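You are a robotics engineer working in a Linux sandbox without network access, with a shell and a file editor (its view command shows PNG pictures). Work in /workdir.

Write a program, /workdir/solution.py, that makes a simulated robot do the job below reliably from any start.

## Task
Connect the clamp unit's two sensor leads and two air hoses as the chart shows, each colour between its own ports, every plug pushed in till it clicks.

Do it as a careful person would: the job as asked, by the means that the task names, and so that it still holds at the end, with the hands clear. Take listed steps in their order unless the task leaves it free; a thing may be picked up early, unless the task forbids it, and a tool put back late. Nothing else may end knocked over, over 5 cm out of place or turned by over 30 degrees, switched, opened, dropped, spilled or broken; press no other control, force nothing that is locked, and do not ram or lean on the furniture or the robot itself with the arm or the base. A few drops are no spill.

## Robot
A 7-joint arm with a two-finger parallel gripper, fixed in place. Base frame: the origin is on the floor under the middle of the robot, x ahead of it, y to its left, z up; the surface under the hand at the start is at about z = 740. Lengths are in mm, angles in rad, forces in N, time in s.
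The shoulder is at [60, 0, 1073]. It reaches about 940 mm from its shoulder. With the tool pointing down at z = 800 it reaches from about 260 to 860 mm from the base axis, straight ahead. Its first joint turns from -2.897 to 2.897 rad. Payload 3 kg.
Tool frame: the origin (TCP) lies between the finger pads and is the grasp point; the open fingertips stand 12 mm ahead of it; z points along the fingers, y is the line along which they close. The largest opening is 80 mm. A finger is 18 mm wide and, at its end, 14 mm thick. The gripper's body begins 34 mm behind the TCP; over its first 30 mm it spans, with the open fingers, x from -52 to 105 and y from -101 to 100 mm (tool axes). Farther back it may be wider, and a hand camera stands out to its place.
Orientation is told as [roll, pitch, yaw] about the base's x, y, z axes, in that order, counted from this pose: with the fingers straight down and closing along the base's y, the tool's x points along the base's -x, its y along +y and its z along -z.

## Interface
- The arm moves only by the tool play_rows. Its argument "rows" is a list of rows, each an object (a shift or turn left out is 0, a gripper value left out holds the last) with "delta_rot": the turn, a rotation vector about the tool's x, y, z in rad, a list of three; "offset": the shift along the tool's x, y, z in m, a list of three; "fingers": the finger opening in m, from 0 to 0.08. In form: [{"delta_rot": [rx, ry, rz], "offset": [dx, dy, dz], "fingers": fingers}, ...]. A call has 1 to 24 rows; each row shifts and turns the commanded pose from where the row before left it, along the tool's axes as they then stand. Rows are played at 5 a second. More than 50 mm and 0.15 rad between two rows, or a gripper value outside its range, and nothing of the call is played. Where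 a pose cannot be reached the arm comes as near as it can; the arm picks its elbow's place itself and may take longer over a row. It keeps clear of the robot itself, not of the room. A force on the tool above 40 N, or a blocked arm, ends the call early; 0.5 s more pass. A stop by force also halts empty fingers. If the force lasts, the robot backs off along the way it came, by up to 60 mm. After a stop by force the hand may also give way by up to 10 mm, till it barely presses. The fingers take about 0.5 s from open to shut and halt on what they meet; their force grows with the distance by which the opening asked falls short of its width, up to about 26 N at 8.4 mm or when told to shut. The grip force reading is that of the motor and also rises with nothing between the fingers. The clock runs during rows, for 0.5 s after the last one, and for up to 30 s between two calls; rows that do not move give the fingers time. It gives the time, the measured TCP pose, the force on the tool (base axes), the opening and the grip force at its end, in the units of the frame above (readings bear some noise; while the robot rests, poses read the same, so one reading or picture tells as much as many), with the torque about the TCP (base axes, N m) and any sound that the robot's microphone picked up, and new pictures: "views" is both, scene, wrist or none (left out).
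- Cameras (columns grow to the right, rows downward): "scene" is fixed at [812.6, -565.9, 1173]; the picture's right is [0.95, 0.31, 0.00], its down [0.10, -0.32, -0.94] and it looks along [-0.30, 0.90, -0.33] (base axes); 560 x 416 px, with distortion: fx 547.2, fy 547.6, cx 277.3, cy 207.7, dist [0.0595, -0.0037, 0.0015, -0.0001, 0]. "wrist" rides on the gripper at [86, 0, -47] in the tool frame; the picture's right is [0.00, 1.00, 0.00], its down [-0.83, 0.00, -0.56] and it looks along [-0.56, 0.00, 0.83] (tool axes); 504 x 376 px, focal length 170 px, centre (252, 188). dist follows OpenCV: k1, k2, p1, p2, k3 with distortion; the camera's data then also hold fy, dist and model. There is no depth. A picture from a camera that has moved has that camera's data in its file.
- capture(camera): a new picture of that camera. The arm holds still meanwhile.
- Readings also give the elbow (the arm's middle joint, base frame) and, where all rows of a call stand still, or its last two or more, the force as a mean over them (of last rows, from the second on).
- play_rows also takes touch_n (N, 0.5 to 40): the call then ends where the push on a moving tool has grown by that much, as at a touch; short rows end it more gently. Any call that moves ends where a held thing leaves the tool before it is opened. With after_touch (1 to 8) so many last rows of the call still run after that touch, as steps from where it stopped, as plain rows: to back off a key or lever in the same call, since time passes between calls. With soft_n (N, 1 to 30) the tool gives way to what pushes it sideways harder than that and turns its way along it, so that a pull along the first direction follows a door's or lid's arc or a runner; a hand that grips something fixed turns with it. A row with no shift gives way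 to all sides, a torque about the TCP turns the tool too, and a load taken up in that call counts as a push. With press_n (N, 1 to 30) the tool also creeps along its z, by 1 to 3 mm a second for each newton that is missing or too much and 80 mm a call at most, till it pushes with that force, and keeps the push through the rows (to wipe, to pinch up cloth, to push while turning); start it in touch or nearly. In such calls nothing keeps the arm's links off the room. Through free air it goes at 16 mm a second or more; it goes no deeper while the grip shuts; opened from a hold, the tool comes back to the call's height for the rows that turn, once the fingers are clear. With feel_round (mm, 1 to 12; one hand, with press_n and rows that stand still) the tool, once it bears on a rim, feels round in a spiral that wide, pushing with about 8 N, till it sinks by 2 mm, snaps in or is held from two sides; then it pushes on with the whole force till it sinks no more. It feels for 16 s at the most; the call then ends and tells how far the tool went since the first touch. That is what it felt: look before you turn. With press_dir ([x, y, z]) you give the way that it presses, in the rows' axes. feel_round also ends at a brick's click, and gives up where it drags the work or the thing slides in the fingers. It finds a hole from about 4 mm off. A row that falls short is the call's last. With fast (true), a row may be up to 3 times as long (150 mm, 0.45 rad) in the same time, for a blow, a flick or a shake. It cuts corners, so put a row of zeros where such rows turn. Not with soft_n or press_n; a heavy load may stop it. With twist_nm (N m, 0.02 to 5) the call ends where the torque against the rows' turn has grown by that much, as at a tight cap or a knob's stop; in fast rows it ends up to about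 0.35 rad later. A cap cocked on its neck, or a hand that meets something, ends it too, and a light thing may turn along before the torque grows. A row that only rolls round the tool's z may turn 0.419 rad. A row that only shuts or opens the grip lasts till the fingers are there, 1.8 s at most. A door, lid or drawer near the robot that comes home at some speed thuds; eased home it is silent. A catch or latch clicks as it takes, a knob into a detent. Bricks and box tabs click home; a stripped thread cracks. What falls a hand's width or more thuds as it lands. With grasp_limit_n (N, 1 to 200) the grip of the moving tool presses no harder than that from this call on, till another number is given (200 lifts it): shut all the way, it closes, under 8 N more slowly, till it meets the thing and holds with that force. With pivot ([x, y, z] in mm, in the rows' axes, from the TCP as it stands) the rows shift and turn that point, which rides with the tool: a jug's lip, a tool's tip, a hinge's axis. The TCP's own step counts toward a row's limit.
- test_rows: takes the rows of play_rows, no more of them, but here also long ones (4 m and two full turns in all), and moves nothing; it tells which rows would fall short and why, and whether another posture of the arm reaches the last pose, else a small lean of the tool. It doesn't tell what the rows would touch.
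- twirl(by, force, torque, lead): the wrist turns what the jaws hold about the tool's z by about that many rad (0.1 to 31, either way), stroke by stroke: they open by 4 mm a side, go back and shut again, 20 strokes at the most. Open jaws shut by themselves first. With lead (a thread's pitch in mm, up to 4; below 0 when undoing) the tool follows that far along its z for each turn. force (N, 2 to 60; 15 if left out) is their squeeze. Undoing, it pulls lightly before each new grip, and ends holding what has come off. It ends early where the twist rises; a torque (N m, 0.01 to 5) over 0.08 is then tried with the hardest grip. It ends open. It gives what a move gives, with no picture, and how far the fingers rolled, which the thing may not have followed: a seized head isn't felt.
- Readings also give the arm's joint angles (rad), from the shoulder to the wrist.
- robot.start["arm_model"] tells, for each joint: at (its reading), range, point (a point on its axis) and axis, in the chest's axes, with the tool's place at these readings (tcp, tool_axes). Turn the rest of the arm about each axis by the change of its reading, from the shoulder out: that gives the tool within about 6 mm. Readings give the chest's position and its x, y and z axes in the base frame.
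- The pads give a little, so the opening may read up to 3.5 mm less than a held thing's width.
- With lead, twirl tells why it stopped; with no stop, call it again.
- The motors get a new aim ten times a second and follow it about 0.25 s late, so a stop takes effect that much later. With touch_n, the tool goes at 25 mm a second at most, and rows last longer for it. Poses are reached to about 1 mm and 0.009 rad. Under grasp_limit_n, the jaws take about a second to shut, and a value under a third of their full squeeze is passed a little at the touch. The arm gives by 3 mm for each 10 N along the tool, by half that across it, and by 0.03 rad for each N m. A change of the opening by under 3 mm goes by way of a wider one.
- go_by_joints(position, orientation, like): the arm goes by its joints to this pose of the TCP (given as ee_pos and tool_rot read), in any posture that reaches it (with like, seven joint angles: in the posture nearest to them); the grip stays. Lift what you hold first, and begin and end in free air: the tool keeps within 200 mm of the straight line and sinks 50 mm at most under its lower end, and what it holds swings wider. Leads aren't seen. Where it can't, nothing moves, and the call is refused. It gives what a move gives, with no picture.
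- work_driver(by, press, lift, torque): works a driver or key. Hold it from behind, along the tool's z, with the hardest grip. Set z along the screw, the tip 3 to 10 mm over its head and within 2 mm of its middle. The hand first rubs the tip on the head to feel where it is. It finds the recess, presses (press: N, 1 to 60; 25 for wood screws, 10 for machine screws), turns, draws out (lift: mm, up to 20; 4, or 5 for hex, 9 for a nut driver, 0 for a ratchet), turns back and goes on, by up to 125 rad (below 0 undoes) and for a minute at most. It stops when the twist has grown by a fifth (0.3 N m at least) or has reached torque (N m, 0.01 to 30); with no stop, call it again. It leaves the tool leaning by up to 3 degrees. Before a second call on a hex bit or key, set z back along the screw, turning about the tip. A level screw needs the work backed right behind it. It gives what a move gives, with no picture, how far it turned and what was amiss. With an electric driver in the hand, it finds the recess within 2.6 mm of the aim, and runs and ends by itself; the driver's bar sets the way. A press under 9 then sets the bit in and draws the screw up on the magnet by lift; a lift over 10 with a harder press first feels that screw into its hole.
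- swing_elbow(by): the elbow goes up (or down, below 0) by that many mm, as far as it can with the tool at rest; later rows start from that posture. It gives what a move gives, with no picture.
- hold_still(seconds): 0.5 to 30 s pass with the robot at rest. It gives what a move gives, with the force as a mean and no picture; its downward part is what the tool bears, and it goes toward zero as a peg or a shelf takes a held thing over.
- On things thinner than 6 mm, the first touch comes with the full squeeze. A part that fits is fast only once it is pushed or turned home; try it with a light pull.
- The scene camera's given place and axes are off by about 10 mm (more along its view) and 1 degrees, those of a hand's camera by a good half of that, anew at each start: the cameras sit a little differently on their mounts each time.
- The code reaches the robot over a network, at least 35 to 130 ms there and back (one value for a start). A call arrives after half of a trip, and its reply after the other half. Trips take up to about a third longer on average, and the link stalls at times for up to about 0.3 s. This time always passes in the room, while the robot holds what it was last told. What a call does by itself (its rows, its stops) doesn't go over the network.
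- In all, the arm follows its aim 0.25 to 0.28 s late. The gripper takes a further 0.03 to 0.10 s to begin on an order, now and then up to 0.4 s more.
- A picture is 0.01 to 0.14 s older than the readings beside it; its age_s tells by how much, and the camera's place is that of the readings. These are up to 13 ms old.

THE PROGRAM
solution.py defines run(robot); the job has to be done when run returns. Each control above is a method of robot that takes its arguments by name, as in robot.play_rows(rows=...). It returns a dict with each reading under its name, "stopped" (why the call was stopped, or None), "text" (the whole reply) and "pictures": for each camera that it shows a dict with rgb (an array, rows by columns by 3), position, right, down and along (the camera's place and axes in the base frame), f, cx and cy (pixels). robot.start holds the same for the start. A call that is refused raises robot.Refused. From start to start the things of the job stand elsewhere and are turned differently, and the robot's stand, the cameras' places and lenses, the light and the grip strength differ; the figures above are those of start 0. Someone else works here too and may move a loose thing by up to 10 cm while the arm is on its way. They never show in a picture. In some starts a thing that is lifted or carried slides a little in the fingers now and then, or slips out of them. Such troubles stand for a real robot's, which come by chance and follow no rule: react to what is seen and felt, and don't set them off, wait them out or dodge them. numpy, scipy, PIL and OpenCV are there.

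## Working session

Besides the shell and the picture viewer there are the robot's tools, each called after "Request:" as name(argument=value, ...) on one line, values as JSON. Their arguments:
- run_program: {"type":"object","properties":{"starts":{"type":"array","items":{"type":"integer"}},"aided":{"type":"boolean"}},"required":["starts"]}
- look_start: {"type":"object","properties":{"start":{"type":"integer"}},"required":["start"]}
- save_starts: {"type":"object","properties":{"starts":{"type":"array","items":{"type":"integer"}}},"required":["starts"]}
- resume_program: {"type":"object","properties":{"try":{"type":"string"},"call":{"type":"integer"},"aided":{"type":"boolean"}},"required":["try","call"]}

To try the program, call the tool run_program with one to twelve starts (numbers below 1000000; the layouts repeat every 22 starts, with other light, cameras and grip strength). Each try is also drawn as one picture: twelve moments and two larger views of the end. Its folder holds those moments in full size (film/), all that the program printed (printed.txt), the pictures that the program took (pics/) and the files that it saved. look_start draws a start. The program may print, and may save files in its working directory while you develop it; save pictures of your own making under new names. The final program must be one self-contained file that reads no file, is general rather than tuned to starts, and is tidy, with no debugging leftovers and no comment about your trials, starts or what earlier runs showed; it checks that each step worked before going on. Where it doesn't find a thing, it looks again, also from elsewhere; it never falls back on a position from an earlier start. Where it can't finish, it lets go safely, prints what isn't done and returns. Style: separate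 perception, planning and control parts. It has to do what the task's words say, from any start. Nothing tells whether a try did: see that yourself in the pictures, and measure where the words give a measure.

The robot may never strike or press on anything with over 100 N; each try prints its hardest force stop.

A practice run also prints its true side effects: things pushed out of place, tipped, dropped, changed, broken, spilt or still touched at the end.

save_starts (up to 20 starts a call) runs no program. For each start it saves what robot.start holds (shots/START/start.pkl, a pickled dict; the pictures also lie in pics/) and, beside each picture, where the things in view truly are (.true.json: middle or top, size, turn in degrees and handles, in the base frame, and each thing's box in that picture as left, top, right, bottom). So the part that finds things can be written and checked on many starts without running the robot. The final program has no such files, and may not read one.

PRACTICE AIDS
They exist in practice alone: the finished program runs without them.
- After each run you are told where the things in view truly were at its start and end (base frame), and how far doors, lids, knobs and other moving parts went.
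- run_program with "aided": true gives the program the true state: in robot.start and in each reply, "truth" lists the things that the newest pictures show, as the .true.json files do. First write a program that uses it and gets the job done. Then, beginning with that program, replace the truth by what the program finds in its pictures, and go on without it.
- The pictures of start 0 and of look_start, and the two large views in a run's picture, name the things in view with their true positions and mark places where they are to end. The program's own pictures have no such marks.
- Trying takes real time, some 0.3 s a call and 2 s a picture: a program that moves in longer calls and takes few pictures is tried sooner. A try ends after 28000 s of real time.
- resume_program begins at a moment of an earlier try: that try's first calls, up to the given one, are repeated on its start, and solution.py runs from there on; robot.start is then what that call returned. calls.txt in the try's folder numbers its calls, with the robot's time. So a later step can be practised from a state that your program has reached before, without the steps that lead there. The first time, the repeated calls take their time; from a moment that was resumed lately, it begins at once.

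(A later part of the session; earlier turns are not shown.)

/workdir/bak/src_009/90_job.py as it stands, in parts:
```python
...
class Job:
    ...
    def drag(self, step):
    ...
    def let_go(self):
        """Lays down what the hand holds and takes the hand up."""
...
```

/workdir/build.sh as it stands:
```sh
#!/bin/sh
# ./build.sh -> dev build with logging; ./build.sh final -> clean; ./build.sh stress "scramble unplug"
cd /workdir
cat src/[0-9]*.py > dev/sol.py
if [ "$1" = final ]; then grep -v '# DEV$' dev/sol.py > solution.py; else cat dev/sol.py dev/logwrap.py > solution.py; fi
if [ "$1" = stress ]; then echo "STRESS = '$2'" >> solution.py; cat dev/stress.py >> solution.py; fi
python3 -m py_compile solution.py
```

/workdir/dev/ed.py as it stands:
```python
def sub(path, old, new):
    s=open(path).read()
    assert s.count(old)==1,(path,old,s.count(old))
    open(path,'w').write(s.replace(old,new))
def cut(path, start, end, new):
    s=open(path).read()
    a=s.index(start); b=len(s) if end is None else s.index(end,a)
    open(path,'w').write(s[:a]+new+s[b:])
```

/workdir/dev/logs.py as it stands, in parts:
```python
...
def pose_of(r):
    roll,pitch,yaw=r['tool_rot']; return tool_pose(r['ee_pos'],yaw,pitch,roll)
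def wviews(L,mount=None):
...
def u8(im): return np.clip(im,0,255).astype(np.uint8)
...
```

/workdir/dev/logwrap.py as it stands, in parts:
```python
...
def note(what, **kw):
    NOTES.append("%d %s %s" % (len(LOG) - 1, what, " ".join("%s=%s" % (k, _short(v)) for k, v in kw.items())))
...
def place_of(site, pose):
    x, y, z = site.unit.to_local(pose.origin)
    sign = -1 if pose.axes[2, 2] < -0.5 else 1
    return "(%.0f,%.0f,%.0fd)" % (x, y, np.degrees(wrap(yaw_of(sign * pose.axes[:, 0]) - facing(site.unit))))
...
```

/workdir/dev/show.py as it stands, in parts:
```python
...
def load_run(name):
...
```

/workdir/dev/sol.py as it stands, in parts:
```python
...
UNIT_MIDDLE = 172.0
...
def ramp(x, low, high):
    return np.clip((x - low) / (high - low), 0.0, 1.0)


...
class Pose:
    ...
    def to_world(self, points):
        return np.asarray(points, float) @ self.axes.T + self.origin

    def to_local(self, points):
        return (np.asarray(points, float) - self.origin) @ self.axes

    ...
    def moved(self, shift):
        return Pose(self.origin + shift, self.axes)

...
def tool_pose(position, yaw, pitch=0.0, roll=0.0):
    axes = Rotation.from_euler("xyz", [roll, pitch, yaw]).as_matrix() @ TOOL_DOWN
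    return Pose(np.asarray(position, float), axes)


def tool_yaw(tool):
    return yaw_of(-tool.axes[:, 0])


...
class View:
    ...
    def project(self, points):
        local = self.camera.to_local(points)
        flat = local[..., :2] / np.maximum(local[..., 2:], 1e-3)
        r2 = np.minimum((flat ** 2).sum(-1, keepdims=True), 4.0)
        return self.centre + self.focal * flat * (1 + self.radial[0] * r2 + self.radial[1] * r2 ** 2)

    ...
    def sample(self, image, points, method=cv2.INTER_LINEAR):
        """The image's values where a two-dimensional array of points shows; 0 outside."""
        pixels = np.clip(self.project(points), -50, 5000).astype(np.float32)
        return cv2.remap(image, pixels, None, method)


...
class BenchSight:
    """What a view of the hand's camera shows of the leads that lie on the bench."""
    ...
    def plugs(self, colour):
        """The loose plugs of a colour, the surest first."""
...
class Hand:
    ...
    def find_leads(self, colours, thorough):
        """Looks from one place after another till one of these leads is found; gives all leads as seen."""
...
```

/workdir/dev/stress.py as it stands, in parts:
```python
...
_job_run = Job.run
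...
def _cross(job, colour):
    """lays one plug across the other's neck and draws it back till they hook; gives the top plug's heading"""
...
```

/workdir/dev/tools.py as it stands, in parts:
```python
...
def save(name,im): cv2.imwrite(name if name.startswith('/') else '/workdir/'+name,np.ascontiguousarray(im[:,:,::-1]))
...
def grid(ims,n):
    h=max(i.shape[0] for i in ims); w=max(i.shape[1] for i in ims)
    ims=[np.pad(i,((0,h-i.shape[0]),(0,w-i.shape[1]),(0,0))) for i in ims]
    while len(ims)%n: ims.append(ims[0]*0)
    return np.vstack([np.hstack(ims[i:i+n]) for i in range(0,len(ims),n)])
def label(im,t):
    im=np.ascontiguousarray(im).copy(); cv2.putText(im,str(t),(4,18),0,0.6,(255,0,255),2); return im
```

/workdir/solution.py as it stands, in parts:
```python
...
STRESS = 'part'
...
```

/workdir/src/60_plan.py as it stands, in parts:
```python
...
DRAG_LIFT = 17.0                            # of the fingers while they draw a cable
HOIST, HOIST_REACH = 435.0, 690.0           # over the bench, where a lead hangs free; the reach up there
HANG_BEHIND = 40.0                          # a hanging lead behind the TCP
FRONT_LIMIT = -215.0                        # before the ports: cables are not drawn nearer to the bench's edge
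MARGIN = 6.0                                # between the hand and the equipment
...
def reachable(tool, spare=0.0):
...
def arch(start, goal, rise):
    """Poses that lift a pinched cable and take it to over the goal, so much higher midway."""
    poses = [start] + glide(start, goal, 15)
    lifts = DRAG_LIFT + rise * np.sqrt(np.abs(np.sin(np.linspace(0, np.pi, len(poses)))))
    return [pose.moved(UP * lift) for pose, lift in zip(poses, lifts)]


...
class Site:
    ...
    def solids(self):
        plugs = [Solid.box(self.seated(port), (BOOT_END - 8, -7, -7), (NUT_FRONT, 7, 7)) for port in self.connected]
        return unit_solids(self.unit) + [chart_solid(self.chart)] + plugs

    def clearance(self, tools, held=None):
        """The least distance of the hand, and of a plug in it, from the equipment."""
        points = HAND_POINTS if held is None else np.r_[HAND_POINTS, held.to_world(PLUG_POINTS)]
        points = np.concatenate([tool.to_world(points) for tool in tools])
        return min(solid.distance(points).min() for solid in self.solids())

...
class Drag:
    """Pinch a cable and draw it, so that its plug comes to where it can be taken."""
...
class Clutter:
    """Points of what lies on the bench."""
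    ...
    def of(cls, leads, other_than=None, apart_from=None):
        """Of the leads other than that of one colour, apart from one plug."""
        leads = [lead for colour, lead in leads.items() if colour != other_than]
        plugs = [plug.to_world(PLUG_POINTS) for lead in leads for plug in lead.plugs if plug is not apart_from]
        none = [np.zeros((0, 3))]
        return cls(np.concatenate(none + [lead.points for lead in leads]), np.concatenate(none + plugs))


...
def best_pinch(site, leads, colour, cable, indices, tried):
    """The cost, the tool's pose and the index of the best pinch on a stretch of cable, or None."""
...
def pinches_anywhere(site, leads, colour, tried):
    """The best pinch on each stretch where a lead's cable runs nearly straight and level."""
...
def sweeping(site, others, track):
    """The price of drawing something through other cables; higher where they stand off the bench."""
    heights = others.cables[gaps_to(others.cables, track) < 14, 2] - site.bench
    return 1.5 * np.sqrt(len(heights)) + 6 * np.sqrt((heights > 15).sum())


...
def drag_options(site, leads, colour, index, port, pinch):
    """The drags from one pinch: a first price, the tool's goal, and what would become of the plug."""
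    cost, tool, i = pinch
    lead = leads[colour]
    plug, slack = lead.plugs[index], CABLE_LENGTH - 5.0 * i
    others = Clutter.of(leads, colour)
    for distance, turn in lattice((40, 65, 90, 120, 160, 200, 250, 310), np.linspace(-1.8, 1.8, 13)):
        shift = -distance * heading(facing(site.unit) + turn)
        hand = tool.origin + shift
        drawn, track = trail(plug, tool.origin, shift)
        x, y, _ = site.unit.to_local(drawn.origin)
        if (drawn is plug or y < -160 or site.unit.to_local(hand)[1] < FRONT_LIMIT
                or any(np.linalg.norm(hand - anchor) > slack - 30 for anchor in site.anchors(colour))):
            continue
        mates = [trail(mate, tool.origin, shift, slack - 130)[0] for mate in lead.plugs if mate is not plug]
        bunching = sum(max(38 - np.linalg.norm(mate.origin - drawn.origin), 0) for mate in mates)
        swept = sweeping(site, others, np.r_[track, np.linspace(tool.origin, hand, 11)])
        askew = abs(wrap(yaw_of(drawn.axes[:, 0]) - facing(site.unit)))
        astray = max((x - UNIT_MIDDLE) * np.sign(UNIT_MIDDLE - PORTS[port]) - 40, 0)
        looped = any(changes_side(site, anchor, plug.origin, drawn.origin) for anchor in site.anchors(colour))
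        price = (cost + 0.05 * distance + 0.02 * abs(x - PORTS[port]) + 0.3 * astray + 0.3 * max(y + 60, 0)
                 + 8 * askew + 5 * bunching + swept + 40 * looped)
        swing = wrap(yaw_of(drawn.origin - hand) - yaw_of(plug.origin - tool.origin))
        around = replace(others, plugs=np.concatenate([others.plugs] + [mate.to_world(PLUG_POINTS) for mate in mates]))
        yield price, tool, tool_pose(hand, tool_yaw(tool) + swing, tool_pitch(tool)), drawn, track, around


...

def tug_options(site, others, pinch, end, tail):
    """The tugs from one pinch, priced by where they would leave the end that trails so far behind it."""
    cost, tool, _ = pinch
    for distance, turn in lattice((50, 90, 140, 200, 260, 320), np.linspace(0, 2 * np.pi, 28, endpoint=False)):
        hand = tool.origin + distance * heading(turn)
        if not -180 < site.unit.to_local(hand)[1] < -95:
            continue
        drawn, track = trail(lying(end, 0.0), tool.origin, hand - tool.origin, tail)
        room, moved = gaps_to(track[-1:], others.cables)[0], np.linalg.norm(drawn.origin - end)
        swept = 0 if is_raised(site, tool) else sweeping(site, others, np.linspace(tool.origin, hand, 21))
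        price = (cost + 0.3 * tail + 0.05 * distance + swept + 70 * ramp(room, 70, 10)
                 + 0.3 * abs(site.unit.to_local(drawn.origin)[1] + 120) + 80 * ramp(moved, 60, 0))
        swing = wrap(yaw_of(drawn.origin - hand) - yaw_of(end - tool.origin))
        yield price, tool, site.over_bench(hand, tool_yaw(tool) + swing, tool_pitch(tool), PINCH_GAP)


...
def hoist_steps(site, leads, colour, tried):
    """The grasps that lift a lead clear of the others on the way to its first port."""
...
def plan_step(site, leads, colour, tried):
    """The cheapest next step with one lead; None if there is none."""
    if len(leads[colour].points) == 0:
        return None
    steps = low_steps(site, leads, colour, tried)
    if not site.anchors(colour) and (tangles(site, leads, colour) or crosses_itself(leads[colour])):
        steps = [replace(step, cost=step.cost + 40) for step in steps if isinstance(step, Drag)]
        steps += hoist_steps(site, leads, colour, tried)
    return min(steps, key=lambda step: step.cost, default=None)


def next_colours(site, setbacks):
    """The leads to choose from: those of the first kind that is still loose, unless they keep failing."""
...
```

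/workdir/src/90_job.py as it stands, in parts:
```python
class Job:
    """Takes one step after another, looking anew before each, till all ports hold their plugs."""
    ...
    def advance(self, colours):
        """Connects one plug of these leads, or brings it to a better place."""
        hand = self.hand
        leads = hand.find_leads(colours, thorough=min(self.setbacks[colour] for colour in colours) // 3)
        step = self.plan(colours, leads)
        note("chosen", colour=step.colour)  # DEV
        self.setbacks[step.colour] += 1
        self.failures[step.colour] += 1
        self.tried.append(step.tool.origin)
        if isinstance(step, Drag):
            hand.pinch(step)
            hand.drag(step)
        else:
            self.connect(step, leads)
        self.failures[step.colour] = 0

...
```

Request:
run_program(starts=[0,7,11,12,20,21], aided=true)

```text
start 0: the program ran to its end; ended at 434 s after 156 calls; force stops 0; side effects: none; picture: runs/026_start0/film.png
truly, at the start (base frame, mm): yellow sensor lead middle [201.0, 440.0, 743.0]; yellow sensor plug middle [270.0, 527.0, 747.0], turned -51.0 degrees; yellow sensor plug middle [301.0, 489.0, 747.0], turned -51.0 degrees; green sensor lead middle [316.0, 316.0, 743.0]; green sensor plug middle [353.0, 421.0, 747.0], turned -32.0 degrees; green sensor plug middle [395.0, 394.0, 747.0], turned -32.0 degrees; blue air hose middle [573.0, 127.0, 743.0]; blue air plug middle [676.0, 171.0, 747.0], turned -80.0 degrees; blue air plug middle [685.0, 122.0, 747.0], turned -80.0 degrees; red air hose middle [772.0, 54.0, 743.0]; red air plug middle [826.0, 153.0, 747.0], turned -42.0 degrees; red air plug middle [863.0, 120.0, 747.0], turned -42.0 degrees
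truly, at the end (base frame, mm): yellow sensor lead middle [210.0, 593.0, 743.0]; yellow sensor plug middle [315.0, 574.0, 747.0], turned -120.0 degrees; yellow sensor plug middle [306.0, 543.0, 747.0], turned -108.0 degrees; green sensor lead middle [312.0, 313.0, 744.0]; green sensor plug middle [378.0, 402.0, 747.0], turned -65.0 degrees; green sensor plug middle [419.0, 347.0, 747.0], turned -51.0 degrees; blue air hose middle [573.0, 127.0, 743.0]; blue air plug middle [676.0, 171.0, 747.0], turned -80.0 degrees; blue air plug middle [685.0, 122.0, 747.0], turned -80.0 degrees; red air hose middle [772.0, 54.0, 743.0]; red air plug middle [826.0, 153.0, 747.0], turned -42.0 degrees; red air plug middle [863.0, 120.0, 747.0], turned -42.0 degrees
Not done: green to sensor 2, green to hub 1, yellow to sensor 1, yellow to hub 3, red to valve B, red to cylinder 1, blue to valve A, blue to cylinder 2

start 7: the program ran to its end; ended at 184 s after 56 calls; force stops 0; side effects: none; picture: runs/026_start7/film.png
truly, at the start (base frame, mm): yellow sensor lead middle [25.0, 582.0, 743.0]; yellow sensor plug middle [111.0, 653.0, 747.0], turned -64.0 degrees; yellow sensor plug middle [133.0, 608.0, 747.0], turned -64.0 degrees; green sensor lead middle [213.0, 477.0, 743.0]; green sensor plug middle [251.0, 580.0, 747.0], turned -34.0 degrees; green sensor plug middle [293.0, 552.0, 747.0], turned -34.0 degrees; blue air hose middle [502.0, 151.0, 743.0]; blue air plug middle [543.0, 255.0, 747.0], turned -34.0 degrees; blue air plug middle [585.0, 227.0, 747.0], turned -34.0 degrees; red air hose middle [642.0, 112.0, 743.0]; red air plug middle [731.0, 181.0, 747.0], turned -65.0 degrees; red air plug middle [751.0, 136.0, 747.0], turned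 -65.0 degrees; wiring chart middle [704.0, 531.0, 873.0], turned -43.0 degrees
truly, at the end (base frame, mm): yellow sensor lead middle [17.0, 588.0, 745.0]; yellow sensor plug middle [106.0, 585.0, 750.0], turned -107.0 degrees; yellow sensor plug middle [132.0, 608.0, 747.0], turned -72.0 degrees; green sensor lead middle [213.0, 477.0, 743.0]; green sensor plug middle [251.0, 580.0, 747.0], turned -34.0 degrees; green sensor plug middle [293.0, 552.0, 747.0], turned -34.0 degrees; blue air hose middle [502.0, 151.0, 743.0]; blue air plug middle [543.0, 255.0, 747.0], turned -34.0 degrees; blue air plug middle [585.0, 227.0, 747.0], turned -34.0 degrees; red air hose middle [642.0, 112.0, 743.0]; red air plug middle [731.0, 181.0, 747.0], turned -65.0 degrees; red air plug middle [751.0, 136.0, 747.0], turned -65.0 degrees
Not done: green to sensor 2, green to hub 1, yellow to sensor 1, yellow to hub 3, red to valve B, red to cylinder 1, blue to valve A, blue to cylinder 2

start 11: the program ran to its end; ended at 282 s after 103 calls; force stops 0; side effects: none; picture: runs/026_start11/film.png
truly, at the start (base frame, mm): yellow sensor lead middle [136.0, 441.0, 743.0]; yellow sensor plug middle [193.0, 536.0, 747.0], turned -44.0 degrees; yellow sensor plug middle [229.0, 501.0, 747.0], turned -44.0 degrees; green sensor lead middle [270.0, 282.0, 743.0]; green sensor plug middle [333.0, 373.0, 747.0], turned -48.0 degrees; green sensor plug middle [367.0, 336.0, 747.0], turned -48.0 degrees; blue air hose middle [595.0, 42.0, 743.0]; blue air plug middle [694.0, 96.0, 747.0], turned -74.0 degrees; blue air plug middle [707.0, 48.0, 747.0], turned -74.0 degrees; red air hose middle [751.0, -53.0, 743.0]; red air plug middle [816.0, 39.0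, 747.0], turned -49.0 degrees; red air plug middle [849.0, 1.0, 747.0], turned -49.0 degrees; wiring chart middle [768.0, 462.0, 873.0], turned -50.0 degrees
truly, at the end (base frame, mm): yellow sensor lead middle [112.0, 451.0, 744.0]; yellow sensor plug middle [198.0, 433.0, 748.0], turned -123.0 degrees; yellow sensor plug middle [226.0, 454.0, 747.0], turned -82.0 degrees; green sensor lead middle [270.0, 282.0, 743.0]; green sensor plug middle [333.0, 373.0, 747.0], turned -48.0 degrees; green sensor plug middle [367.0, 336.0, 747.0], turned -48.0 degrees; blue air hose middle [595.0, 42.0, 743.0]
Not done: green to sensor 2, green to hub 1, yellow to sensor 1, yellow to hub 3, red to valve B, red to cylinder 1, blue to valve A, blue to cylinder 2

start 12: the program ran to its end; ended at 250 s after 77 calls; force stops 0; side effects: none; picture: runs/026_start12/film.png
truly, at the start (base frame, mm): yellow sensor lead middle [314.0, 643.0, 743.0]; yellow sensor plug middle [311.0, 754.0, 747.0], turned -12.0 degrees; yellow sensor plug middle [360.0, 744.0, 747.0], turned -12.0 degrees; green sensor lead middle [219.0, 402.0, 743.0]; green sensor plug middle [277.0, 496.0, 747.0], turned -45.0 degrees; green sensor plug middle [313.0, 460.0, 747.0], turned -45.0 degrees; blue air hose middle [561.0, 108.0, 743.0]; blue air plug middle [636.0, 192.0, 747.0], turned -55.0 degrees; blue air plug middle [665.0, 151.0, 747.0], turned -55.0 degrees; red air hose middle [684.0, -30.0, 743.0]; red air plug middle [719.0, 77.0, 747.0], turned -31.0 degrees; red air plug middle [761.0, 51.0, 747.0], turned -31.0 degrees
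truly, at the end (base frame, mm): yellow sensor lead middle [314.0, 643.0, 743.0]; yellow sensor plug middle [311.0, 754.0, 747.0], turned -12.0 degrees; yellow sensor plug middle [360.0, 744.0, 747.0], turned -12.0 degrees; green sensor lead middle [189.0, 460.0, 743.0]; green sensor plug middle [285.0, 493.0, 747.0], turned -93.0 degrees; green sensor plug middle [303.0, 463.0, 747.0], turned -83.0 degrees; red air hose middle [684.0, -30.0, 743.0]; red air plug middle [761.0, 51.0, 747.0], turned -31.0 degrees; wiring chart middle [640.0, 621.0, 873.0], turned -36.0 degrees
Not done: green to sensor 2, green to hub 1, yellow to sensor 1, yellow to hub 3, red to valve B, red to cylinder 1, blue to valve A, blue to cylinder 2

start 20: the program ran to its end; ended at 400 s after 133 calls; force stops 0; side effects: none; picture: runs/026_start20/film.png
truly, at the start (base frame, mm): yellow sensor lead middle [215.0, 595.0, 743.0]; yellow sensor plug middle [294.0, 672.0, 747.0], turned -59.0 degrees; yellow sensor plug middle [320.0, 630.0, 747.0], turned -59.0 degrees; green sensor lead middle [332.0, 351.0, 743.0]; green sensor plug middle [362.0, 457.0, 747.0], turned -29.0 degrees; green sensor plug middle [406.0, 434.0, 747.0], turned -29.0 degrees; blue air hose middle [574.0, 93.0, 743.0]; blue air plug middle [638.0, 185.0, 747.0], turned -48.0 degrees; blue air plug middle [672.0, 148.0, 747.0], turned -48.0 degrees; red air hose middle [747.0, 47.0, 743.0]; red air plug middle [847.0, 97.0, 747.0], turned -77.0 degrees; red air plug middle [859.0, 48.0, 747.0], turned -77.0 degrees
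truly, at the end (base frame, mm): yellow sensor lead middle [397.0, 588.0, 746.0]; yellow sensor plug middle [339.0, 684.0, 747.0], turned 26.0 degrees; yellow sensor plug middle [338.0, 657.0, 751.0], turned 69.0 degrees; green sensor lead middle [332.0, 351.0, 743.0]; green sensor plug middle [362.0, 457.0, 747.0], turned -29.0 degrees; green sensor plug middle [406.0, 434.0, 747.0], turned -29.0 degrees; blue air hose middle [574.0, 93.0, 743.0]; blue air plug middle [638.0, 185.0, 747.0], turned -48.0 degrees; blue air plug middle [672.0, 148.0, 747.0], turned -48.0 degrees; red air hose middle [747.0, 47.0, 743.0]; red air plug middle [847.0, 97.0, 747.0], turned -77.0 degrees; red air plug middle [859.0, 48.0, 747.0], turned -77.0 degrees
Not done: green to sensor 2, green to hub 1, yellow to sensor 1, yellow to hub 3, red to valve B, red to cylinder 1, blue to valve A, blue to cylinder 2

start 21: the program ran to its end; ended at 134 s after 33 calls; force stops 0; side effects: none; picture: runs/026_start21/film.png
truly, at the start (base frame, mm): yellow sensor lead middle [298.0, 649.0, 743.0]; yellow sensor plug middle [397.0, 699.0, 747.0], turned -77.0 degrees; yellow sensor plug middle [408.0, 650.0, 747.0], turned -77.0 degrees; green sensor lead middle [270.0, 418.0, 743.0]; green sensor plug middle [306.0, 522.0, 747.0], turned -32.0 degrees; green sensor plug middle [348.0, 496.0, 747.0], turned -32.0 degrees; blue air hose middle [627.0, 119.0, 743.0]; blue air plug middle [673.0, 222.0, 747.0], turned -37.0 degrees; blue air plug middle [713.0, 192.0, 747.0], turned -37.0 degrees; red air hose middle [710.0, -37.0, 743.0]; red air plug middle [731.0, 73.0, 747.0], turned -24.0 degrees; red air plug middle [777.0, 53.0, 747.0], turned -24.0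 degrees
truly, at the end (base frame, mm): yellow sensor lead middle [298.0, 649.0, 743.0]; yellow sensor plug middle [397.0, 699.0, 747.0], turned -77.0 degrees; yellow sensor plug middle [408.0, 650.0, 747.0], turned -77.0 degrees; green sensor lead middle [270.0, 418.0, 743.0]; green sensor plug middle [306.0, 522.0, 747.0], turned -32.0 degrees; green sensor plug middle [348.0, 496.0, 747.0], turned -32.0 degrees; blue air hose middle [627.0, 119.0, 743.0]; blue air plug middle [673.0, 222.0, 747.0], turned -37.0 degrees; blue air plug middle [713.0, 192.0, 747.0], turned -37.0 degrees; red air hose middle [710.0, -37.0, 743.0]; red air plug middle [731.0, 73.0, 747.0], turned -24.0 degrees; red air plug middle [777.0, 53.0, 747.0], turned -24.0 degrees
Not done: green to sensor 2, green to hub 1, yellow to sensor 1, yellow to hub 3, red to valve B, red to cylinder 1, blue to valve A, blue to cylinder 2
```

```bash
cd /workdir && grep PART runs/026_*/notes.txt | grep -v 'no cross' | sed 's/runs.026_//; s/.notes.txt//'
```

```text
start0:56 PART colour=green rise=90 shift=20 off_top=0.61 i=15 seen=2 before=33.59 after=19.80 cost=251.70 calls=(42, 56)
start0:99 PART colour=yellow rise=50 shift=55 off_top=0.09 i=11 seen=2 before=28.65 after=28.07 cost=207.15 calls=(86, 99)
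start0:117 PART colour=green rise=90 shift=55 off_top=-1.00 i=6 seen=2 before=19.80 after=68.60 cost=0.00 calls=(103, 117)
start0:136 PART colour=yellow rise=0 shift=55 off_top=-1.00 i=11 seen=2 before=28.07 after=25.02 cost=258.45 calls=(122, 136)
start0:156 PART colour=yellow rise=90 shift=20 off_top=-1.00 i=13 seen=2 before=25.02 after=32.28 cost=100.10 calls=(143, 156)
start11:55 PART colour=yellow rise=90 shift=55 off_top=0.06 i=10 seen=2 before=32.70 after=19.24 cost=269.26 calls=(42, 55)
start11:73 PART colour=yellow rise=0 shift=55 off_top=-1.00 i=6 seen=2 before=19.24 after=70.94 cost=0.00 calls=(60, 73)
start11:103 PART not hooked colour=yellow gap=35.01
start12:56 PART colour=green rise=90 shift=55 off_top=0.06 i=11 seen=2 before=29.55 after=34.99 cost=100.10 calls=(42, 56)
start20:61 PART colour=yellow rise=50 shift=55 off_top=0.01 i=11 seen=2 before=33.96 after=31.40 cost=219.66 calls=(47, 61)
start20:84 PART colour=yellow rise=90 shift=55 off_top=-1.00 i=10 seen=2 before=31.40 after=35.90 cost=86.60 calls=(69, 84)
start20:133 PART colour=yellow rise=0 shift=55 off_top=0.09 i=9 seen=2 before=29.75 after=27.31 cost=200.58 calls=(119, 133)
start7:44 PART not hooked colour=yellow gap=34.84
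```

```bash
cd /workdir/dev && cat > partpics.py <<'E'
from show import *
import glob,re,os,sys
ims=[]
for d in sorted(glob.glob('/workdir/runs/%s_*'%sys.argv[1])):
    n=os.path.basename(d); T=re.findall(r'PART colour=(\w+) (rise=\S+ shift=\S+).*calls=\((\d+), (\d+)\)',open(d+'/notes.txt').read())
    if not T: continue
    L,K,m,site=load_run(n); V=wviews(L,m)
    for col,txt,a,b in T:
        a,b=int(a),int(b)
        pin=[pose_of(L[i][2]) for i in range(a,b) if 'set_fingers' in L[i][3] and 'pinch' in L[i][3]][0]
        goal=[pose_of(L[i][2]) for i in range(a,b) if 'set_fingers' in L[i][3] and 'drag' in L[i][3]][0]
        fr=tool_pose(pin.origin,tool_yaw(pin))
        g=np.stack(np.meshgrid(np.arange(-130,130,1.),np.arange(-130,130,1.)),-1)
        W3=fr.to_world(np.concatenate([g[...,::-1]*[1,1],np.zeros((260,260,1))],-1)); W3[...,2]=site.bench+5
        def best(vs): return min(vs,key=lambda v:np.linalg.norm(v.project(pin.origin)-[252,100]))
        v0=best([v for v in V if a-4<=v.call<=a and 'find_leads' in v.stack+['find_leads']]); v1=best([v for v in V if b-4<=v.call<=b])
        pair=[]
        for v in (v0,v1):
            im=u8(v.sample(v.rgb,W3)).copy()
            for p,c in ((pin,(255,0,255)),(goal,(255,0,0))):
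                q=fr.to_local(p.origin); cv2.circle(im,(int(q[1]+130),int(q[0]+130)),3,c,-1)
            pair.append(im)
        ims.append(label(np.concatenate(pair,1).copy(),n[4:]+' '+txt))
save('v/a.png',grid(ims,3))
E
python3 partpics.py 026
```

```text
(no output)
```

View /workdir/v/a.png

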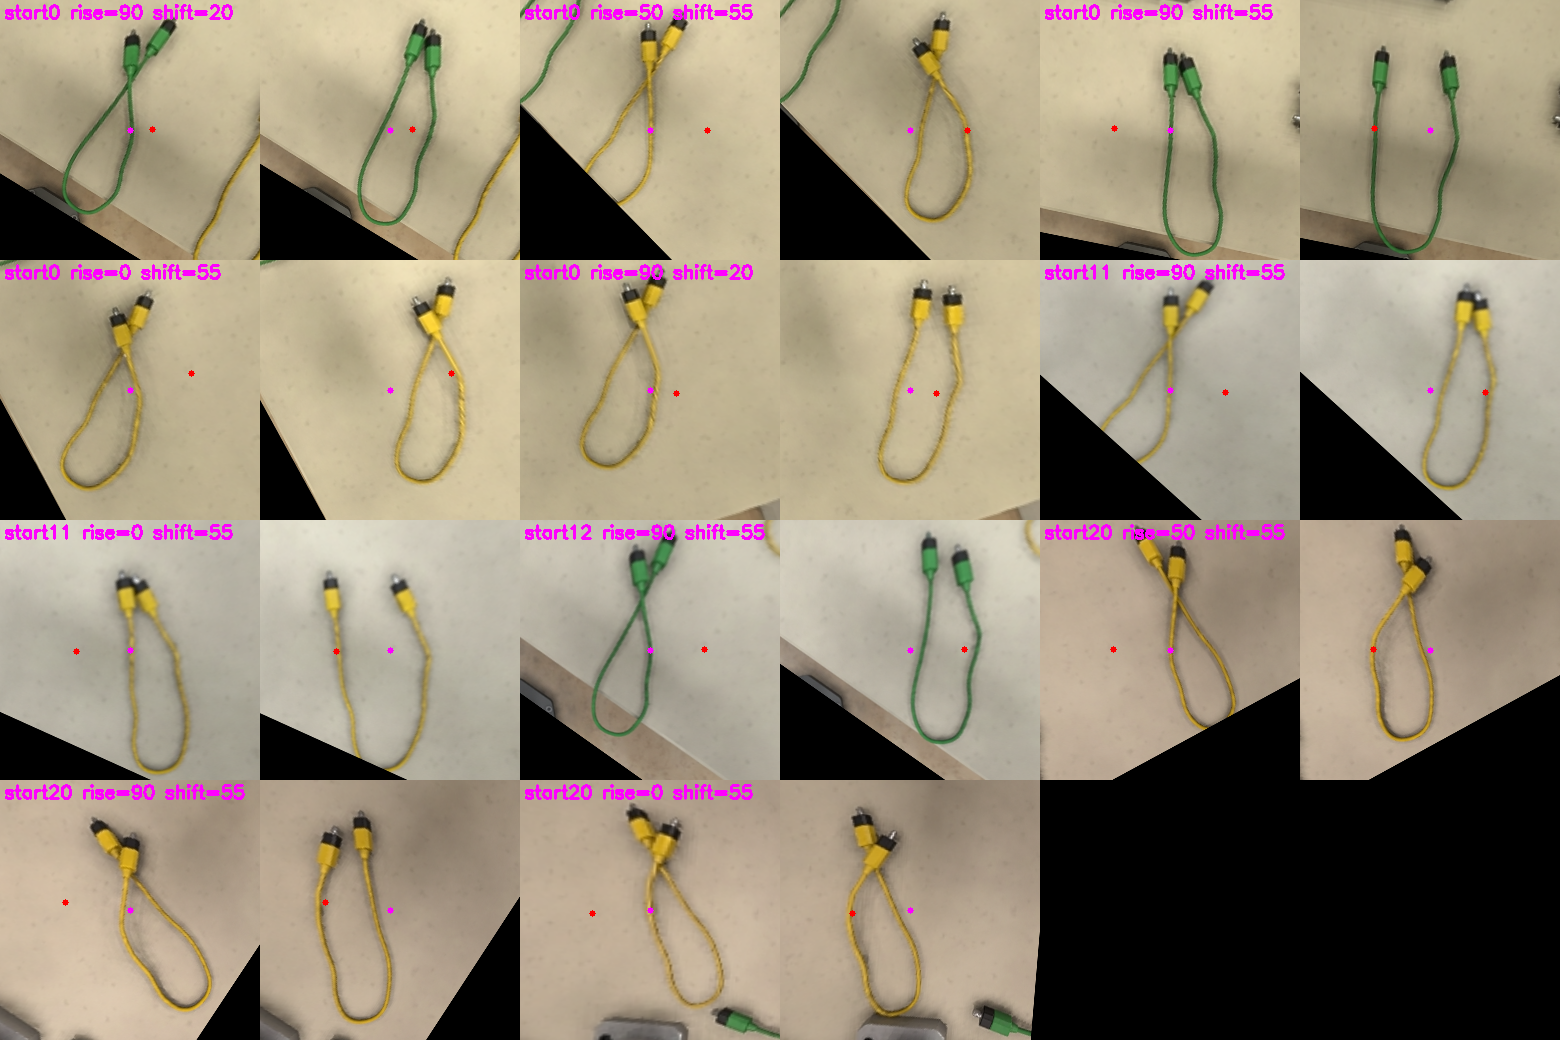

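```bash
cd /workdir/dev && python3 - <<'E'
from ed import sub
p='/workdir/src/60_plan.py'
sub(p,"HOIST, HOIST_REACH =","BUNCHED = 37.0                              # between two plugs that leave a finger no room\nPARTING_RISE = 90.0                         # lifts one end of a lead off the other\nHOIST, HOIST_REACH =")
sub(p,"max(38 - np.linalg.norm(mate.origin - drawn.origin), 0)","max(BUNCHED - np.linalg.norm(mate.origin - drawn.origin), 0)")
sub(p,"BUNCHED = 37.0 ","BUNCHED = 38.0 ")
sub(p,'''def tug_options(''','''def is_bunched(lead):
    return len(lead.plugs) == 2 and np.linalg.norm(lead.plugs[0].origin - lead.plugs[1].origin) < BUNCHED


def parting_steps(site, leads, colour, tried):
    """The drags that lift one end of a lead off the other, on which it may be hooked, and lay it aside."""
    lead, others, steps = leads[colour], Clutter.of(leads, colour), []
    for plug, cable in zip(lead.plugs, lead.cables):
        pinch = best_pinch(site, leads, colour, cable, np.arange(6, 26), tried)
        if pinch is None:
            continue
        cost, tool, _ = pinch
        outward = tool.axes[:, 1] * np.sign(tool.axes[:, 1] @ (tool.origin - lead.points.mean(0)))
        for distance in (40, 60, 80):
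            goal, laid = tool.moved(distance * outward), plug.moved(distance * outward)
            way = arch(tool, goal, PARTING_RISE) + [goal]
            x, y, _ = site.unit.to_local(goal.origin) - [UNIT_MIDDLE, -100, 0]
            room = min(solid.distance(laid.origin) for solid in site.solids())
            swept = sweeping(site, others, np.linspace(goal.origin, laid.origin, 6))
            price = (cost + swept + 0.5 * (80 - distance) + 0.2 * max(abs(x) - 300, 0) + 0.3 * max(-y - 50, 0)
                     + 40 * ramp(room, 50, 25))
            if room > 25 and y - 100 > FRONT_LIMIT and all(map(reachable, way)) and site.clearance(way) > MARGIN:
                steps.append(Drag(colour, tool, goal, 20 + price, PARTING_RISE))
    return steps


def tug_options(''')
sub(p,'''            x, y, _ = site.unit.to_local(goal.origin) - [UNIT_MIDDLE, -100, 0]
''','''            x, y, _ = site.unit.to_local(goal.origin)
''')
sub(p,'''            price = (cost + swept + 0.5 * (80 - distance) + 0.2 * max(abs(x) - 300, 0) + 0.3 * max(-y - 50, 0)
                     + 40 * ramp(room, 50, 25))
            if room > 25 and y - 100 > FRONT_LIMIT and''','''            outlying = 0.2 * max(abs(x - UNIT_MIDDLE) - 300, 0) + 0.3 * max(-150 - y, 0)
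            price = cost + swept + outlying + 0.5 * (80 - distance) + 40 * ramp(room, 50, 25)
            if room > 25 and y > FRONT_LIMIT and''')
sub(p,'''        steps += hoist_steps(site, leads, colour, tried)
''','''        steps += hoist_steps(site, leads, colour, tried)
    if is_bunched(leads[colour]):
        steps = [replace(step, cost=step.cost + 60 * isinstance(step, Drag)) for step in steps]
        steps += parting_steps(site, leads, colour, tried)
''')
sub('/workdir/src/90_job.py','note("chosen", colour=step.colour)','note("chosen", colour=step.colour, kind=type(step).__name__, rise=getattr(step, "rise", ""), cost=step.cost)')
E
cat >> stress.py <<'E'


def _cross_run(job):
    site, hand = job.site, job.hand
    for colour in ("yellow", "green", "red", "blue"):
        try:
            for attempt in range(2):
                if _cross(job, colour) is not None:
                    note("crossed", colour=colour); break
                leads = hand.find_leads([colour], 0)
                if attempt or not leads[colour].plugs: break
                pinches = [p for p in pinches_anywhere(site, leads, colour, []) if p[0] < 40]
                if not pinches: break
                tool = min(pinches, key=lambda p: site.unit.to_local(p[1].origin)[1])[1]
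                x, y, _ = site.unit.to_local(tool.origin)
                goal = tool.moved(site.unit.axes[:, 1] * max(-200 - y, -110))
                if reachable(goal) and y > -170:
                    step = Drag(colour, tool, goal, 0); hand.pinch(step); hand.drag(step)
        except Trouble as t:
            note("cross trouble", text=str(t)); hand.let_go()
    note("crossing done")
    _job_run(job)
if "cross" in STRESS: Job.run = _cross_run
E
cd .. && ./build.sh stress cross && cd dev && python3 - <<'E'
from show import *
import re,glob,os,time
for d in sorted(glob.glob('/workdir/runs/026_*')):
    n=os.path.basename(d); T=re.findall(r'PART colour=(\w+) (rise=\S+ shift=\S+).*calls=\((\d+), (\d+)\)',open(d+'/notes.txt').read())
    if not T: continue
    L,K,m,site=load_run(n); V=wviews(L,m)
    for col,txt,a,b in T:
        v=[v for v in V if v.call<=int(a)][-1]
        leads=BenchSight(v,site.unit,site.solids()).leads({c:[] for c in W})
        t=time.time(); s=plan_step(site,leads,col,[])
        print(n,col,is_bunched(leads[col]),s and (type(s).__name__,round(s.cost),getattr(s,'rise',0),place_of(site,s.tool),getattr(s,'goal',None) and place_of(site,s.goal)),[round(x.cost) for x in parting_steps(site,leads,col,[])],'%.1fs'%(time.time()-t))
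E
```

```text
026_start0 green True ('Drag', 29, 90.0, '(-45,-167,-35d)', '(-111,-121,-35d)') [61, 56, 31, 47, 37, 29] 2.3s
026_start0 yellow True ('Drag', 55, 90.0, '(-214,-168,-46d)', '(-270,-111,-46d)') [71, 64, 57, 69, 62, 55] 1.4s
026_start0 green True ('Drag', 25, 90.0, '(-33,-140,-10d)', '(46,-154,-10d)') [44, 34, 25, 50, 36, 28] 1.2s
026_start0 yellow True ('Drag', 50, 90.0, '(-231,-118,-78d)', '(-248,-40,-78d)') [71, 62, 53, 68, 59, 50] 2.4s
026_start0 yellow True ('Drag', 55, 90.0, '(-248,-58,-83d)', '(-258,22,-83d)') [74, 65, 55, 80, 72, 64] 2.2s
026_start11 yellow True ('Drag', 55, 90.0, '(-209,-162,-40d)', '(-270,-111,-40d)') [72, 65, 58, 69, 62, 55] 1.8s
026_start11 yellow True ('Drag', 29, 90.0, '(-207,-125,-27d)', '(-136,-162,-27d)') [53, 40, 29, 72, 64, 56] 1.9s
026_start12 green True ('Drag', 31, 90.0, '(-75,-180,-37d)', '(-139,-132,-37d)') [63, 54, 45, 51, 39, 31] 1.5s
026_start20 yellow True ('Drag', 30, 90.0, '(-208,-53,29d)', '(-138,-14,29d)') [80, 74, 68, 57, 44, 30] 1.9s
026_start20 yellow True ('Drag', 29, 90.0, '(-181,-4,66d)', '(-149,69,66d)') [54, 42, 31, 52, 40, 29] 2.0s
026_start20 yellow True ('Drag', 28, 90.0, '(-140,40,81d)', '(-127,119,81d)') [57, 49, 42, 49, 39, 28] 2.4s
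```

```bash
cd /workdir/dev && python3 - <<'E'
from ed import sub
sub('/workdir/src/60_plan.py',"0.3 * max(-150 - y, 0)","0.3 * max(abs(y + 90) - 60, 0)")
E
cd .. && ./build.sh stress cross
```

```text
(no output)
```

Request:
run_program(starts=[0,5,8,11,12,14,18,20], aided=true)

```text
start 0: the program ran to its end; ended at 797 s after 278 calls; force stops 0; side effects: none; picture: runs/027_start0/film.png
truly, at the start (base frame, mm): yellow sensor lead middle [201.0, 440.0, 743.0]; yellow sensor plug middle [270.0, 527.0, 747.0], turned -51.0 degrees; yellow sensor plug middle [301.0, 489.0, 747.0], turned -51.0 degrees; green sensor lead middle [316.0, 316.0, 743.0]; green sensor plug middle [353.0, 421.0, 747.0], turned -32.0 degrees; green sensor plug middle [395.0, 394.0, 747.0], turned -32.0 degrees; blue air hose middle [573.0, 127.0, 743.0]; blue air plug middle [676.0, 171.0, 747.0], turned -80.0 degrees; blue air plug middle [685.0, 122.0, 747.0], turned -80.0 degrees; red air hose middle [772.0, 54.0, 743.0]; red air plug middle [826.0, 153.0, 747.0], turned -42.0 degrees; red air plug middle [863.0, 120.0, 747.0], turned -42.0 degrees
truly, at the end (base frame, mm): yellow sensor lead middle [432.0, 303.0, 771.0]; yellow sensor plug middle [455.0, 423.0, 792.0], turned -45.0 degrees; yellow sensor plug middle [552.0, 326.0, 792.0], turned -45.0 degrees; green sensor lead middle [426.0, 307.0, 767.0]; green sensor plug middle [479.0, 399.0, 792.0], turned -45.0 degrees; green sensor plug middle [510.0, 368.0, 792.0], turned -45.0 degrees; blue air hose middle [579.0, 157.0, 767.0]; blue air plug middle [604.0, 276.0, 792.0], turned -45.0 degrees; blue air plug middle [699.0, 181.0, 792.0], turned -45.0 degrees; red air hose middle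 [567.0, 163.0, 769.0]; red air plug middle [628.0, 252.0, 792.0], turned -45.0 degrees; red air plug middle [658.0, 222.0, 792.0], turned -45.0 degrees; wiring chart middle [795.0, 427.0, 873.0], turned -53.0 degrees
All eight plugs have clicked into their ports.

start 5: the program ran to its end; ended at 1041 s after 339 calls; force stops 0; side effects: none; picture: runs/027_start5/film.png
truly, at the start (base frame, mm): yellow sensor lead middle [301.0, 688.0, 743.0]; yellow sensor plug middle [330.0, 779.0, 747.0], turned -11.0 degrees; yellow sensor plug middle [379.0, 770.0, 747.0], turned -11.0 degrees; green sensor lead middle [257.0, 578.0, 743.0]; green sensor plug middle [328.0, 662.0, 747.0], turned -53.0 degrees; green sensor plug middle [358.0, 622.0, 747.0], turned -53.0 degrees; blue air hose middle [581.0, 202.0, 743.0]; blue air plug middle [669.0, 271.0, 747.0], turned -65.0 degrees; blue air plug middle [690.0, 225.0, 747.0], turned -65.0 degrees; red air hose middle [748.0, 149.0, 743.0]; red air plug middle [803.0, 248.0, 747.0], turned -42.0 degrees; red air plug middle [840.0, 214.0, 747.0], turned -42.0 degrees
truly, at the end (base frame, mm): yellow sensor lead middle [378.0, 440.0, 773.0]; yellow sensor plug middle [481.0, 467.0, 792.0], turned 177.0 degrees; yellow sensor plug middle [384.0, 565.0, 792.0], turned -45.0 degrees; green sensor lead middle [343.0, 458.0, 780.0]; green sensor plug middle [408.0, 541.0, 792.0], turned -45.0 degrees; green sensor plug middle [439.0, 510.0, 792.0], turned -45.0 degrees; blue air hose middle [512.0, 296.0, 768.0]; blue air plug middle [534.0, 417.0, 792.0], turned -45.0 degrees; blue air plug middle [628.0, 323.0, 792.0], turned -45.0 degrees; red air hose middle [495.0, 308.0, 768.0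]; red air plug middle [558.0, 394.0, 792.0], turned -45.0 degrees; red air plug middle [587.0, 364.0, 792.0], turned -46.0 degrees; wiring chart middle [793.0, 567.0, 873.0], turned -31.0 degrees
Setback: the fingers came down on something
All eight plugs have clicked into their ports.

start 8: the program ran to its end; ended at 949 s after 285 calls; force stops 0; side effects: none; picture: runs/027_start8/film.png
truly, at the start (base frame, mm): yellow sensor lead middle [415.0, 549.0, 743.0]; yellow sensor plug middle [426.0, 659.0, 747.0], turned -19.0 degrees; yellow sensor plug middle [473.0, 643.0, 747.0], turned -19.0 degrees; green sensor lead middle [306.0, 459.0, 743.0]; green sensor plug middle [406.0, 505.0, 747.0], turned -78.0 degrees; green sensor plug middle [416.0, 457.0, 747.0], turned -78.0 degrees; blue air hose middle [613.0, 69.0, 743.0]; blue air plug middle [697.0, 143.0, 747.0], turned -61.0 degrees; blue air plug middle [721.0, 99.0, 747.0], turned -61.0 degrees; red air hose middle [795.0, 177.0, 743.0]; red air plug middle [880.0, 252.0, 747.0], turned -63.0 degrees; red air plug middle [903.0, 207.0, 747.0], turned -63.0 degrees
truly, at the end (base frame, mm): yellow sensor lead middle [483.0, 332.0, 776.0]; yellow sensor plug middle [490.0, 459.0, 792.0], turned 135.0 degrees; yellow sensor plug middle [587.0, 361.0, 792.0], turned -45.0 degrees; green sensor lead middle [457.0, 350.0, 769.0]; green sensor plug middle [545.0, 404.0, 792.0], turned -127.0 degrees; green sensor plug middle [514.0, 434.0, 791.0], turned -44.0 degrees; blue air hose middle [616.0, 220.0, 776.0]; blue air plug middle [639.0, 312.0, 792.0], turned -46.0 degrees; blue air plug middle [734.0, 217.0, 792.0], turned -45.0 degrees; red air hose middle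 [602.0, 200.0, 768.0]; red air plug middle [664.0, 287.0, 792.0], turned -45.0 degrees; red air plug middle [693.0, 258.0, 792.0], turned -45.0 degrees; wiring chart middle [790.0, 599.0, 873.0], turned -36.0 degrees
All eight plugs have clicked into their ports.

start 11: the program ran to its end; ended at 928 s after 323 calls; force stops 0; side effects: none; picture: runs/027_start11/film.png
truly, at the start (base frame, mm): yellow sensor lead middle [136.0, 441.0, 743.0]; yellow sensor plug middle [193.0, 536.0, 747.0], turned -44.0 degrees; yellow sensor plug middle [229.0, 501.0, 747.0], turned -44.0 degrees; green sensor lead middle [270.0, 282.0, 743.0]; green sensor plug middle [333.0, 373.0, 747.0], turned -48.0 degrees; green sensor plug middle [367.0, 336.0, 747.0], turned -48.0 degrees; blue air hose middle [595.0, 42.0, 743.0]; blue air plug middle [694.0, 96.0, 747.0], turned -74.0 degrees; blue air plug middle [707.0, 48.0, 747.0], turned -74.0 degrees; red air hose middle [751.0, -53.0, 743.0]; red air plug middle [816.0, 39.0, 747.0], turned -49.0 degrees; red air plug middle [849.0, 1.0, 747.0], turned -49.0 degrees; wiring chart middle [768.0, 462.0, 873.0], turned -50.0 degrees
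truly, at the end (base frame, mm): yellow sensor lead middle [362.0, 302.0, 769.0]; yellow sensor plug middle [384.0, 423.0, 792.0], turned -45.0 degrees; yellow sensor plug middle [481.0, 326.0, 792.0], turned -45.0 degrees; green sensor lead middle [350.0, 310.0, 767.0]; green sensor plug middle [408.0, 399.0, 792.0], turned -45.0 degrees; green sensor plug middle [439.0, 368.0, 792.0], turned -45.0 degrees; blue air hose middle [508.0, 156.0, 768.0]; blue air plug middle [533.0, 276.0, 792.0], turned -45.0 degrees; blue air plug middle [628.0, 181.0, 792.0], turned -45.0 degrees; red air hose middle [496.0, 165.0, 769.0]; red air plug middle [558.0, 252.0, 792.0], turned -44.0 degrees; red air plug middle [587.0, 222.0, 792.0], turned -45.0 degrees; wiring chart middle [768.0, 462.0, 873.0], turned -50.0 degrees
Setback: the fingers came down on something
All eight plugs have clicked into their ports.

start 12: the program ran to its end; ended at 989 s after 334 calls; force stops 0; side effects: none; picture: runs/027_start12/film.png
truly, at the start (base frame, mm): yellow sensor lead middle [314.0, 643.0, 743.0]; yellow sensor plug middle [311.0, 754.0, 747.0], turned -12.0 degrees; yellow sensor plug middle [360.0, 744.0, 747.0], turned -12.0 degrees; green sensor lead middle [219.0, 402.0, 743.0]; green sensor plug middle [277.0, 496.0, 747.0], turned -45.0 degrees; green sensor plug middle [313.0, 460.0, 747.0], turned -45.0 degrees; blue air hose middle [561.0, 108.0, 743.0]; blue air plug middle [636.0, 192.0, 747.0], turned -55.0 degrees; blue air plug middle [665.0, 151.0, 747.0], turned -55.0 degrees; red air hose middle [684.0, -30.0, 743.0]; red air plug middle [719.0, 77.0, 747.0], turned -31.0 degrees; red air plug middle [761.0, 51.0, 747.0],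 turned -31.0 degrees
truly, at the end (base frame, mm): yellow sensor lead middle [361.0, 374.0, 769.0]; yellow sensor plug middle [384.0, 494.0, 792.0], turned -45.0 degrees; yellow sensor plug middle [481.0, 396.0, 791.0], turned -45.0 degrees; green sensor lead middle [354.0, 379.0, 766.0]; green sensor plug middle [408.0, 470.0, 792.0], turned -44.0 degrees; green sensor plug middle [439.0, 439.0, 792.0], turned -45.0 degrees; blue air hose middle [512.0, 225.0, 768.0]; blue air plug middle [533.0, 347.0, 792.0], turned -45.0 degrees; blue air plug middle [628.0, 252.0, 792.0], turned -45.0 degrees; red air hose middle [500.0, 232.0, 768.0]; red air plug middle [557.0, 323.0, 792.0], turned -45.0 degrees; red air plug middle [587.0, 293.0, 792.0], turned -46.0 degrees; wiring chart middle [640.0, 621.0, 873.0], turned -36.0 degrees
All eight plugs have clicked into their ports.

start 14: the program ran to its end; ended at 1087 s after 360 calls; force stops 0; side effects: none; picture: runs/027_start14/film.png
truly, at the start (base frame, mm): yellow sensor lead middle [285.0, 576.0, 743.0]; yellow sensor plug middle [293.0, 686.0, 747.0], turned -17.0 degrees; yellow sensor plug middle [340.0, 672.0, 747.0], turned -17.0 degrees; green sensor lead middle [394.0, 603.0, 743.0]; blue air hose middle [649.0, 95.0, 743.0]; blue air plug middle [676.0, 204.0, 747.0], turned -27.0 degrees; blue air plug middle [721.0, 181.0, 747.0], turned -27.0 degrees; red air hose middle [744.0, 14.0, 743.0]; red air plug middle [821.0, 96.0, 747.0], turned -57.0 degrees; red air plug middle [849.0, 54.0, 747.0], turned -57.0 degrees
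truly, at the end (base frame, mm): yellow sensor lead middle [427.0, 382.0, 767.0]; yellow sensor plug middle [454.0, 494.0, 792.0], turned -45.0 degrees; yellow sensor plug middle [552.0, 397.0, 792.0], turned -45.0 degrees; green sensor lead middle [426.0, 386.0, 769.0]; green sensor plug middle [510.0, 439.0, 792.0], turned -84.0 degrees; green sensor plug middle [479.0, 469.0, 792.0], turned -42.0 degrees; blue air hose middle [580.0, 227.0, 768.0]; blue air plug middle [604.0, 347.0, 792.0], turned -46.0 degrees; blue air plug middle [699.0, 252.0, 792.0], turned -45.0 degrees; red air hose middle [568.0, 234.0, 768.0]; red air plug middle [628.0, 323.0, 792.0], turned -45.0 degrees; red air plug middle [658.0, 293.0, 792.0], turned -45.0 degrees; wiring chart middle [756.0, 518.0, 873.0], turned -37.0 degrees
Setback: the arm stopped in row 4: the held thing left the tool
Setback: the fingers came down on something
All eight plugs have clicked into their ports.

start 18: the program ran to its end; ended at 1463 s after 506 calls; force stops 0; side effects: none; picture: runs/027_start18/film.png
truly, at the start (base frame, mm): yellow sensor lead middle [234.0, 683.0, 743.0]; yellow sensor plug middle [324.0, 747.0, 747.0], turned -68.0 degrees; yellow sensor plug middle [343.0, 700.0, 747.0], turned -68.0 degrees; green sensor lead middle [261.0, 490.0, 743.0]; green sensor plug middle [317.0, 585.0, 747.0], turned -43.0 degrees; green sensor plug middle [353.0, 551.0, 747.0], turned -43.0 degrees; blue air hose middle [801.0, 190.0, 743.0]; blue air plug middle [829.0, 299.0, 747.0], turned -27.0 degrees; blue air plug middle [873.0, 276.0, 747.0], turned -27.0 degrees; red air hose middle [750.0, 111.0, 744.0]; red air plug middle [847.0, 168.0, 747.0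], turned -73.0 degrees; red air plug middle [861.0, 120.0, 747.0], turned -73.0 degrees
truly, at the end (base frame, mm): yellow sensor lead middle [398.0, 410.0, 772.0]; yellow sensor plug middle [419.0, 529.0, 792.0], turned -45.0 degrees; yellow sensor plug middle [516.0, 432.0, 792.0], turned -47.0 degrees; green sensor lead middle [386.0, 417.0, 768.0]; green sensor plug middle [443.0, 505.0, 792.0], turned -45.0 degrees; green sensor plug middle [474.0, 474.0, 792.0], turned -45.0 degrees; blue air hose middle [560.0, 273.0, 769.0]; blue air plug middle [663.0, 288.0, 792.0], turned -45.0 degrees; blue air plug middle [569.0, 382.0, 792.0], turned -45.0 degrees; red air hose middle [529.0, 274.0, 772.0]; red air plug middle [623.0, 329.0, 792.0], turned 135.0 degrees; red air plug middle [593.0, 358.0, 792.0], turned 135.0 degrees; wiring chart middle [735.0, 583.0, 873.0], turned -44.0 degrees
Setback: the cable was missed
Setback: the cable was missed
Setback: the cable was missed
All eight plugs have clicked into their ports.

start 20: the program ran to its end; ended at 906 s after 300 calls; force stops 0; side effects: none; picture: runs/027_start20/film.png
truly, at the start (base frame, mm): yellow sensor lead middle [215.0, 595.0, 743.0]; yellow sensor plug middle [294.0, 672.0, 747.0], turned -59.0 degrees; yellow sensor plug middle [320.0, 630.0, 747.0], turned -59.0 degrees; green sensor lead middle [332.0, 351.0, 743.0]; green sensor plug middle [362.0, 457.0, 747.0], turned -29.0 degrees; green sensor plug middle [406.0, 434.0, 747.0], turned -29.0 degrees; blue air hose middle [574.0, 93.0, 743.0]; blue air plug middle [638.0, 185.0, 747.0], turned -48.0 degrees; blue air plug middle [672.0, 148.0, 747.0], turned -48.0 degrees; red air hose middle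 [747.0, 47.0, 743.0]; red air plug middle [847.0, 97.0, 747.0], turned -77.0 degrees; red air plug middle [859.0, 48.0, 747.0], turned -77.0 degrees
truly, at the end (base frame, mm): yellow sensor lead middle [397.0, 338.0, 771.0]; yellow sensor plug middle [419.0, 459.0, 792.0], turned -45.0 degrees; yellow sensor plug middle [517.0, 361.0, 792.0], turned -45.0 degrees; green sensor lead middle [386.0, 345.0, 768.0]; green sensor plug middle [443.0, 435.0, 792.0], turned -45.0 degrees; green sensor plug middle [474.0, 404.0, 792.0], turned -45.0 degrees; blue air hose middle [544.0, 192.0, 767.0]; blue air plug middle [569.0, 312.0, 792.0], turned -45.0 degrees; blue air plug middle [664.0, 217.0, 792.0], turned -45.0 degrees; red air hose middle [529.0, 203.0, 768.0]; red air plug middle [593.0, 287.0, 792.0], turned -45.0 degrees; red air plug middle [623.0, 258.0, 792.0], turned -45.0 degrees; wiring chart middle [742.0, 445.0, 873.0], turned -47.0 degrees
All eight plugs have clicked into their ports.
```

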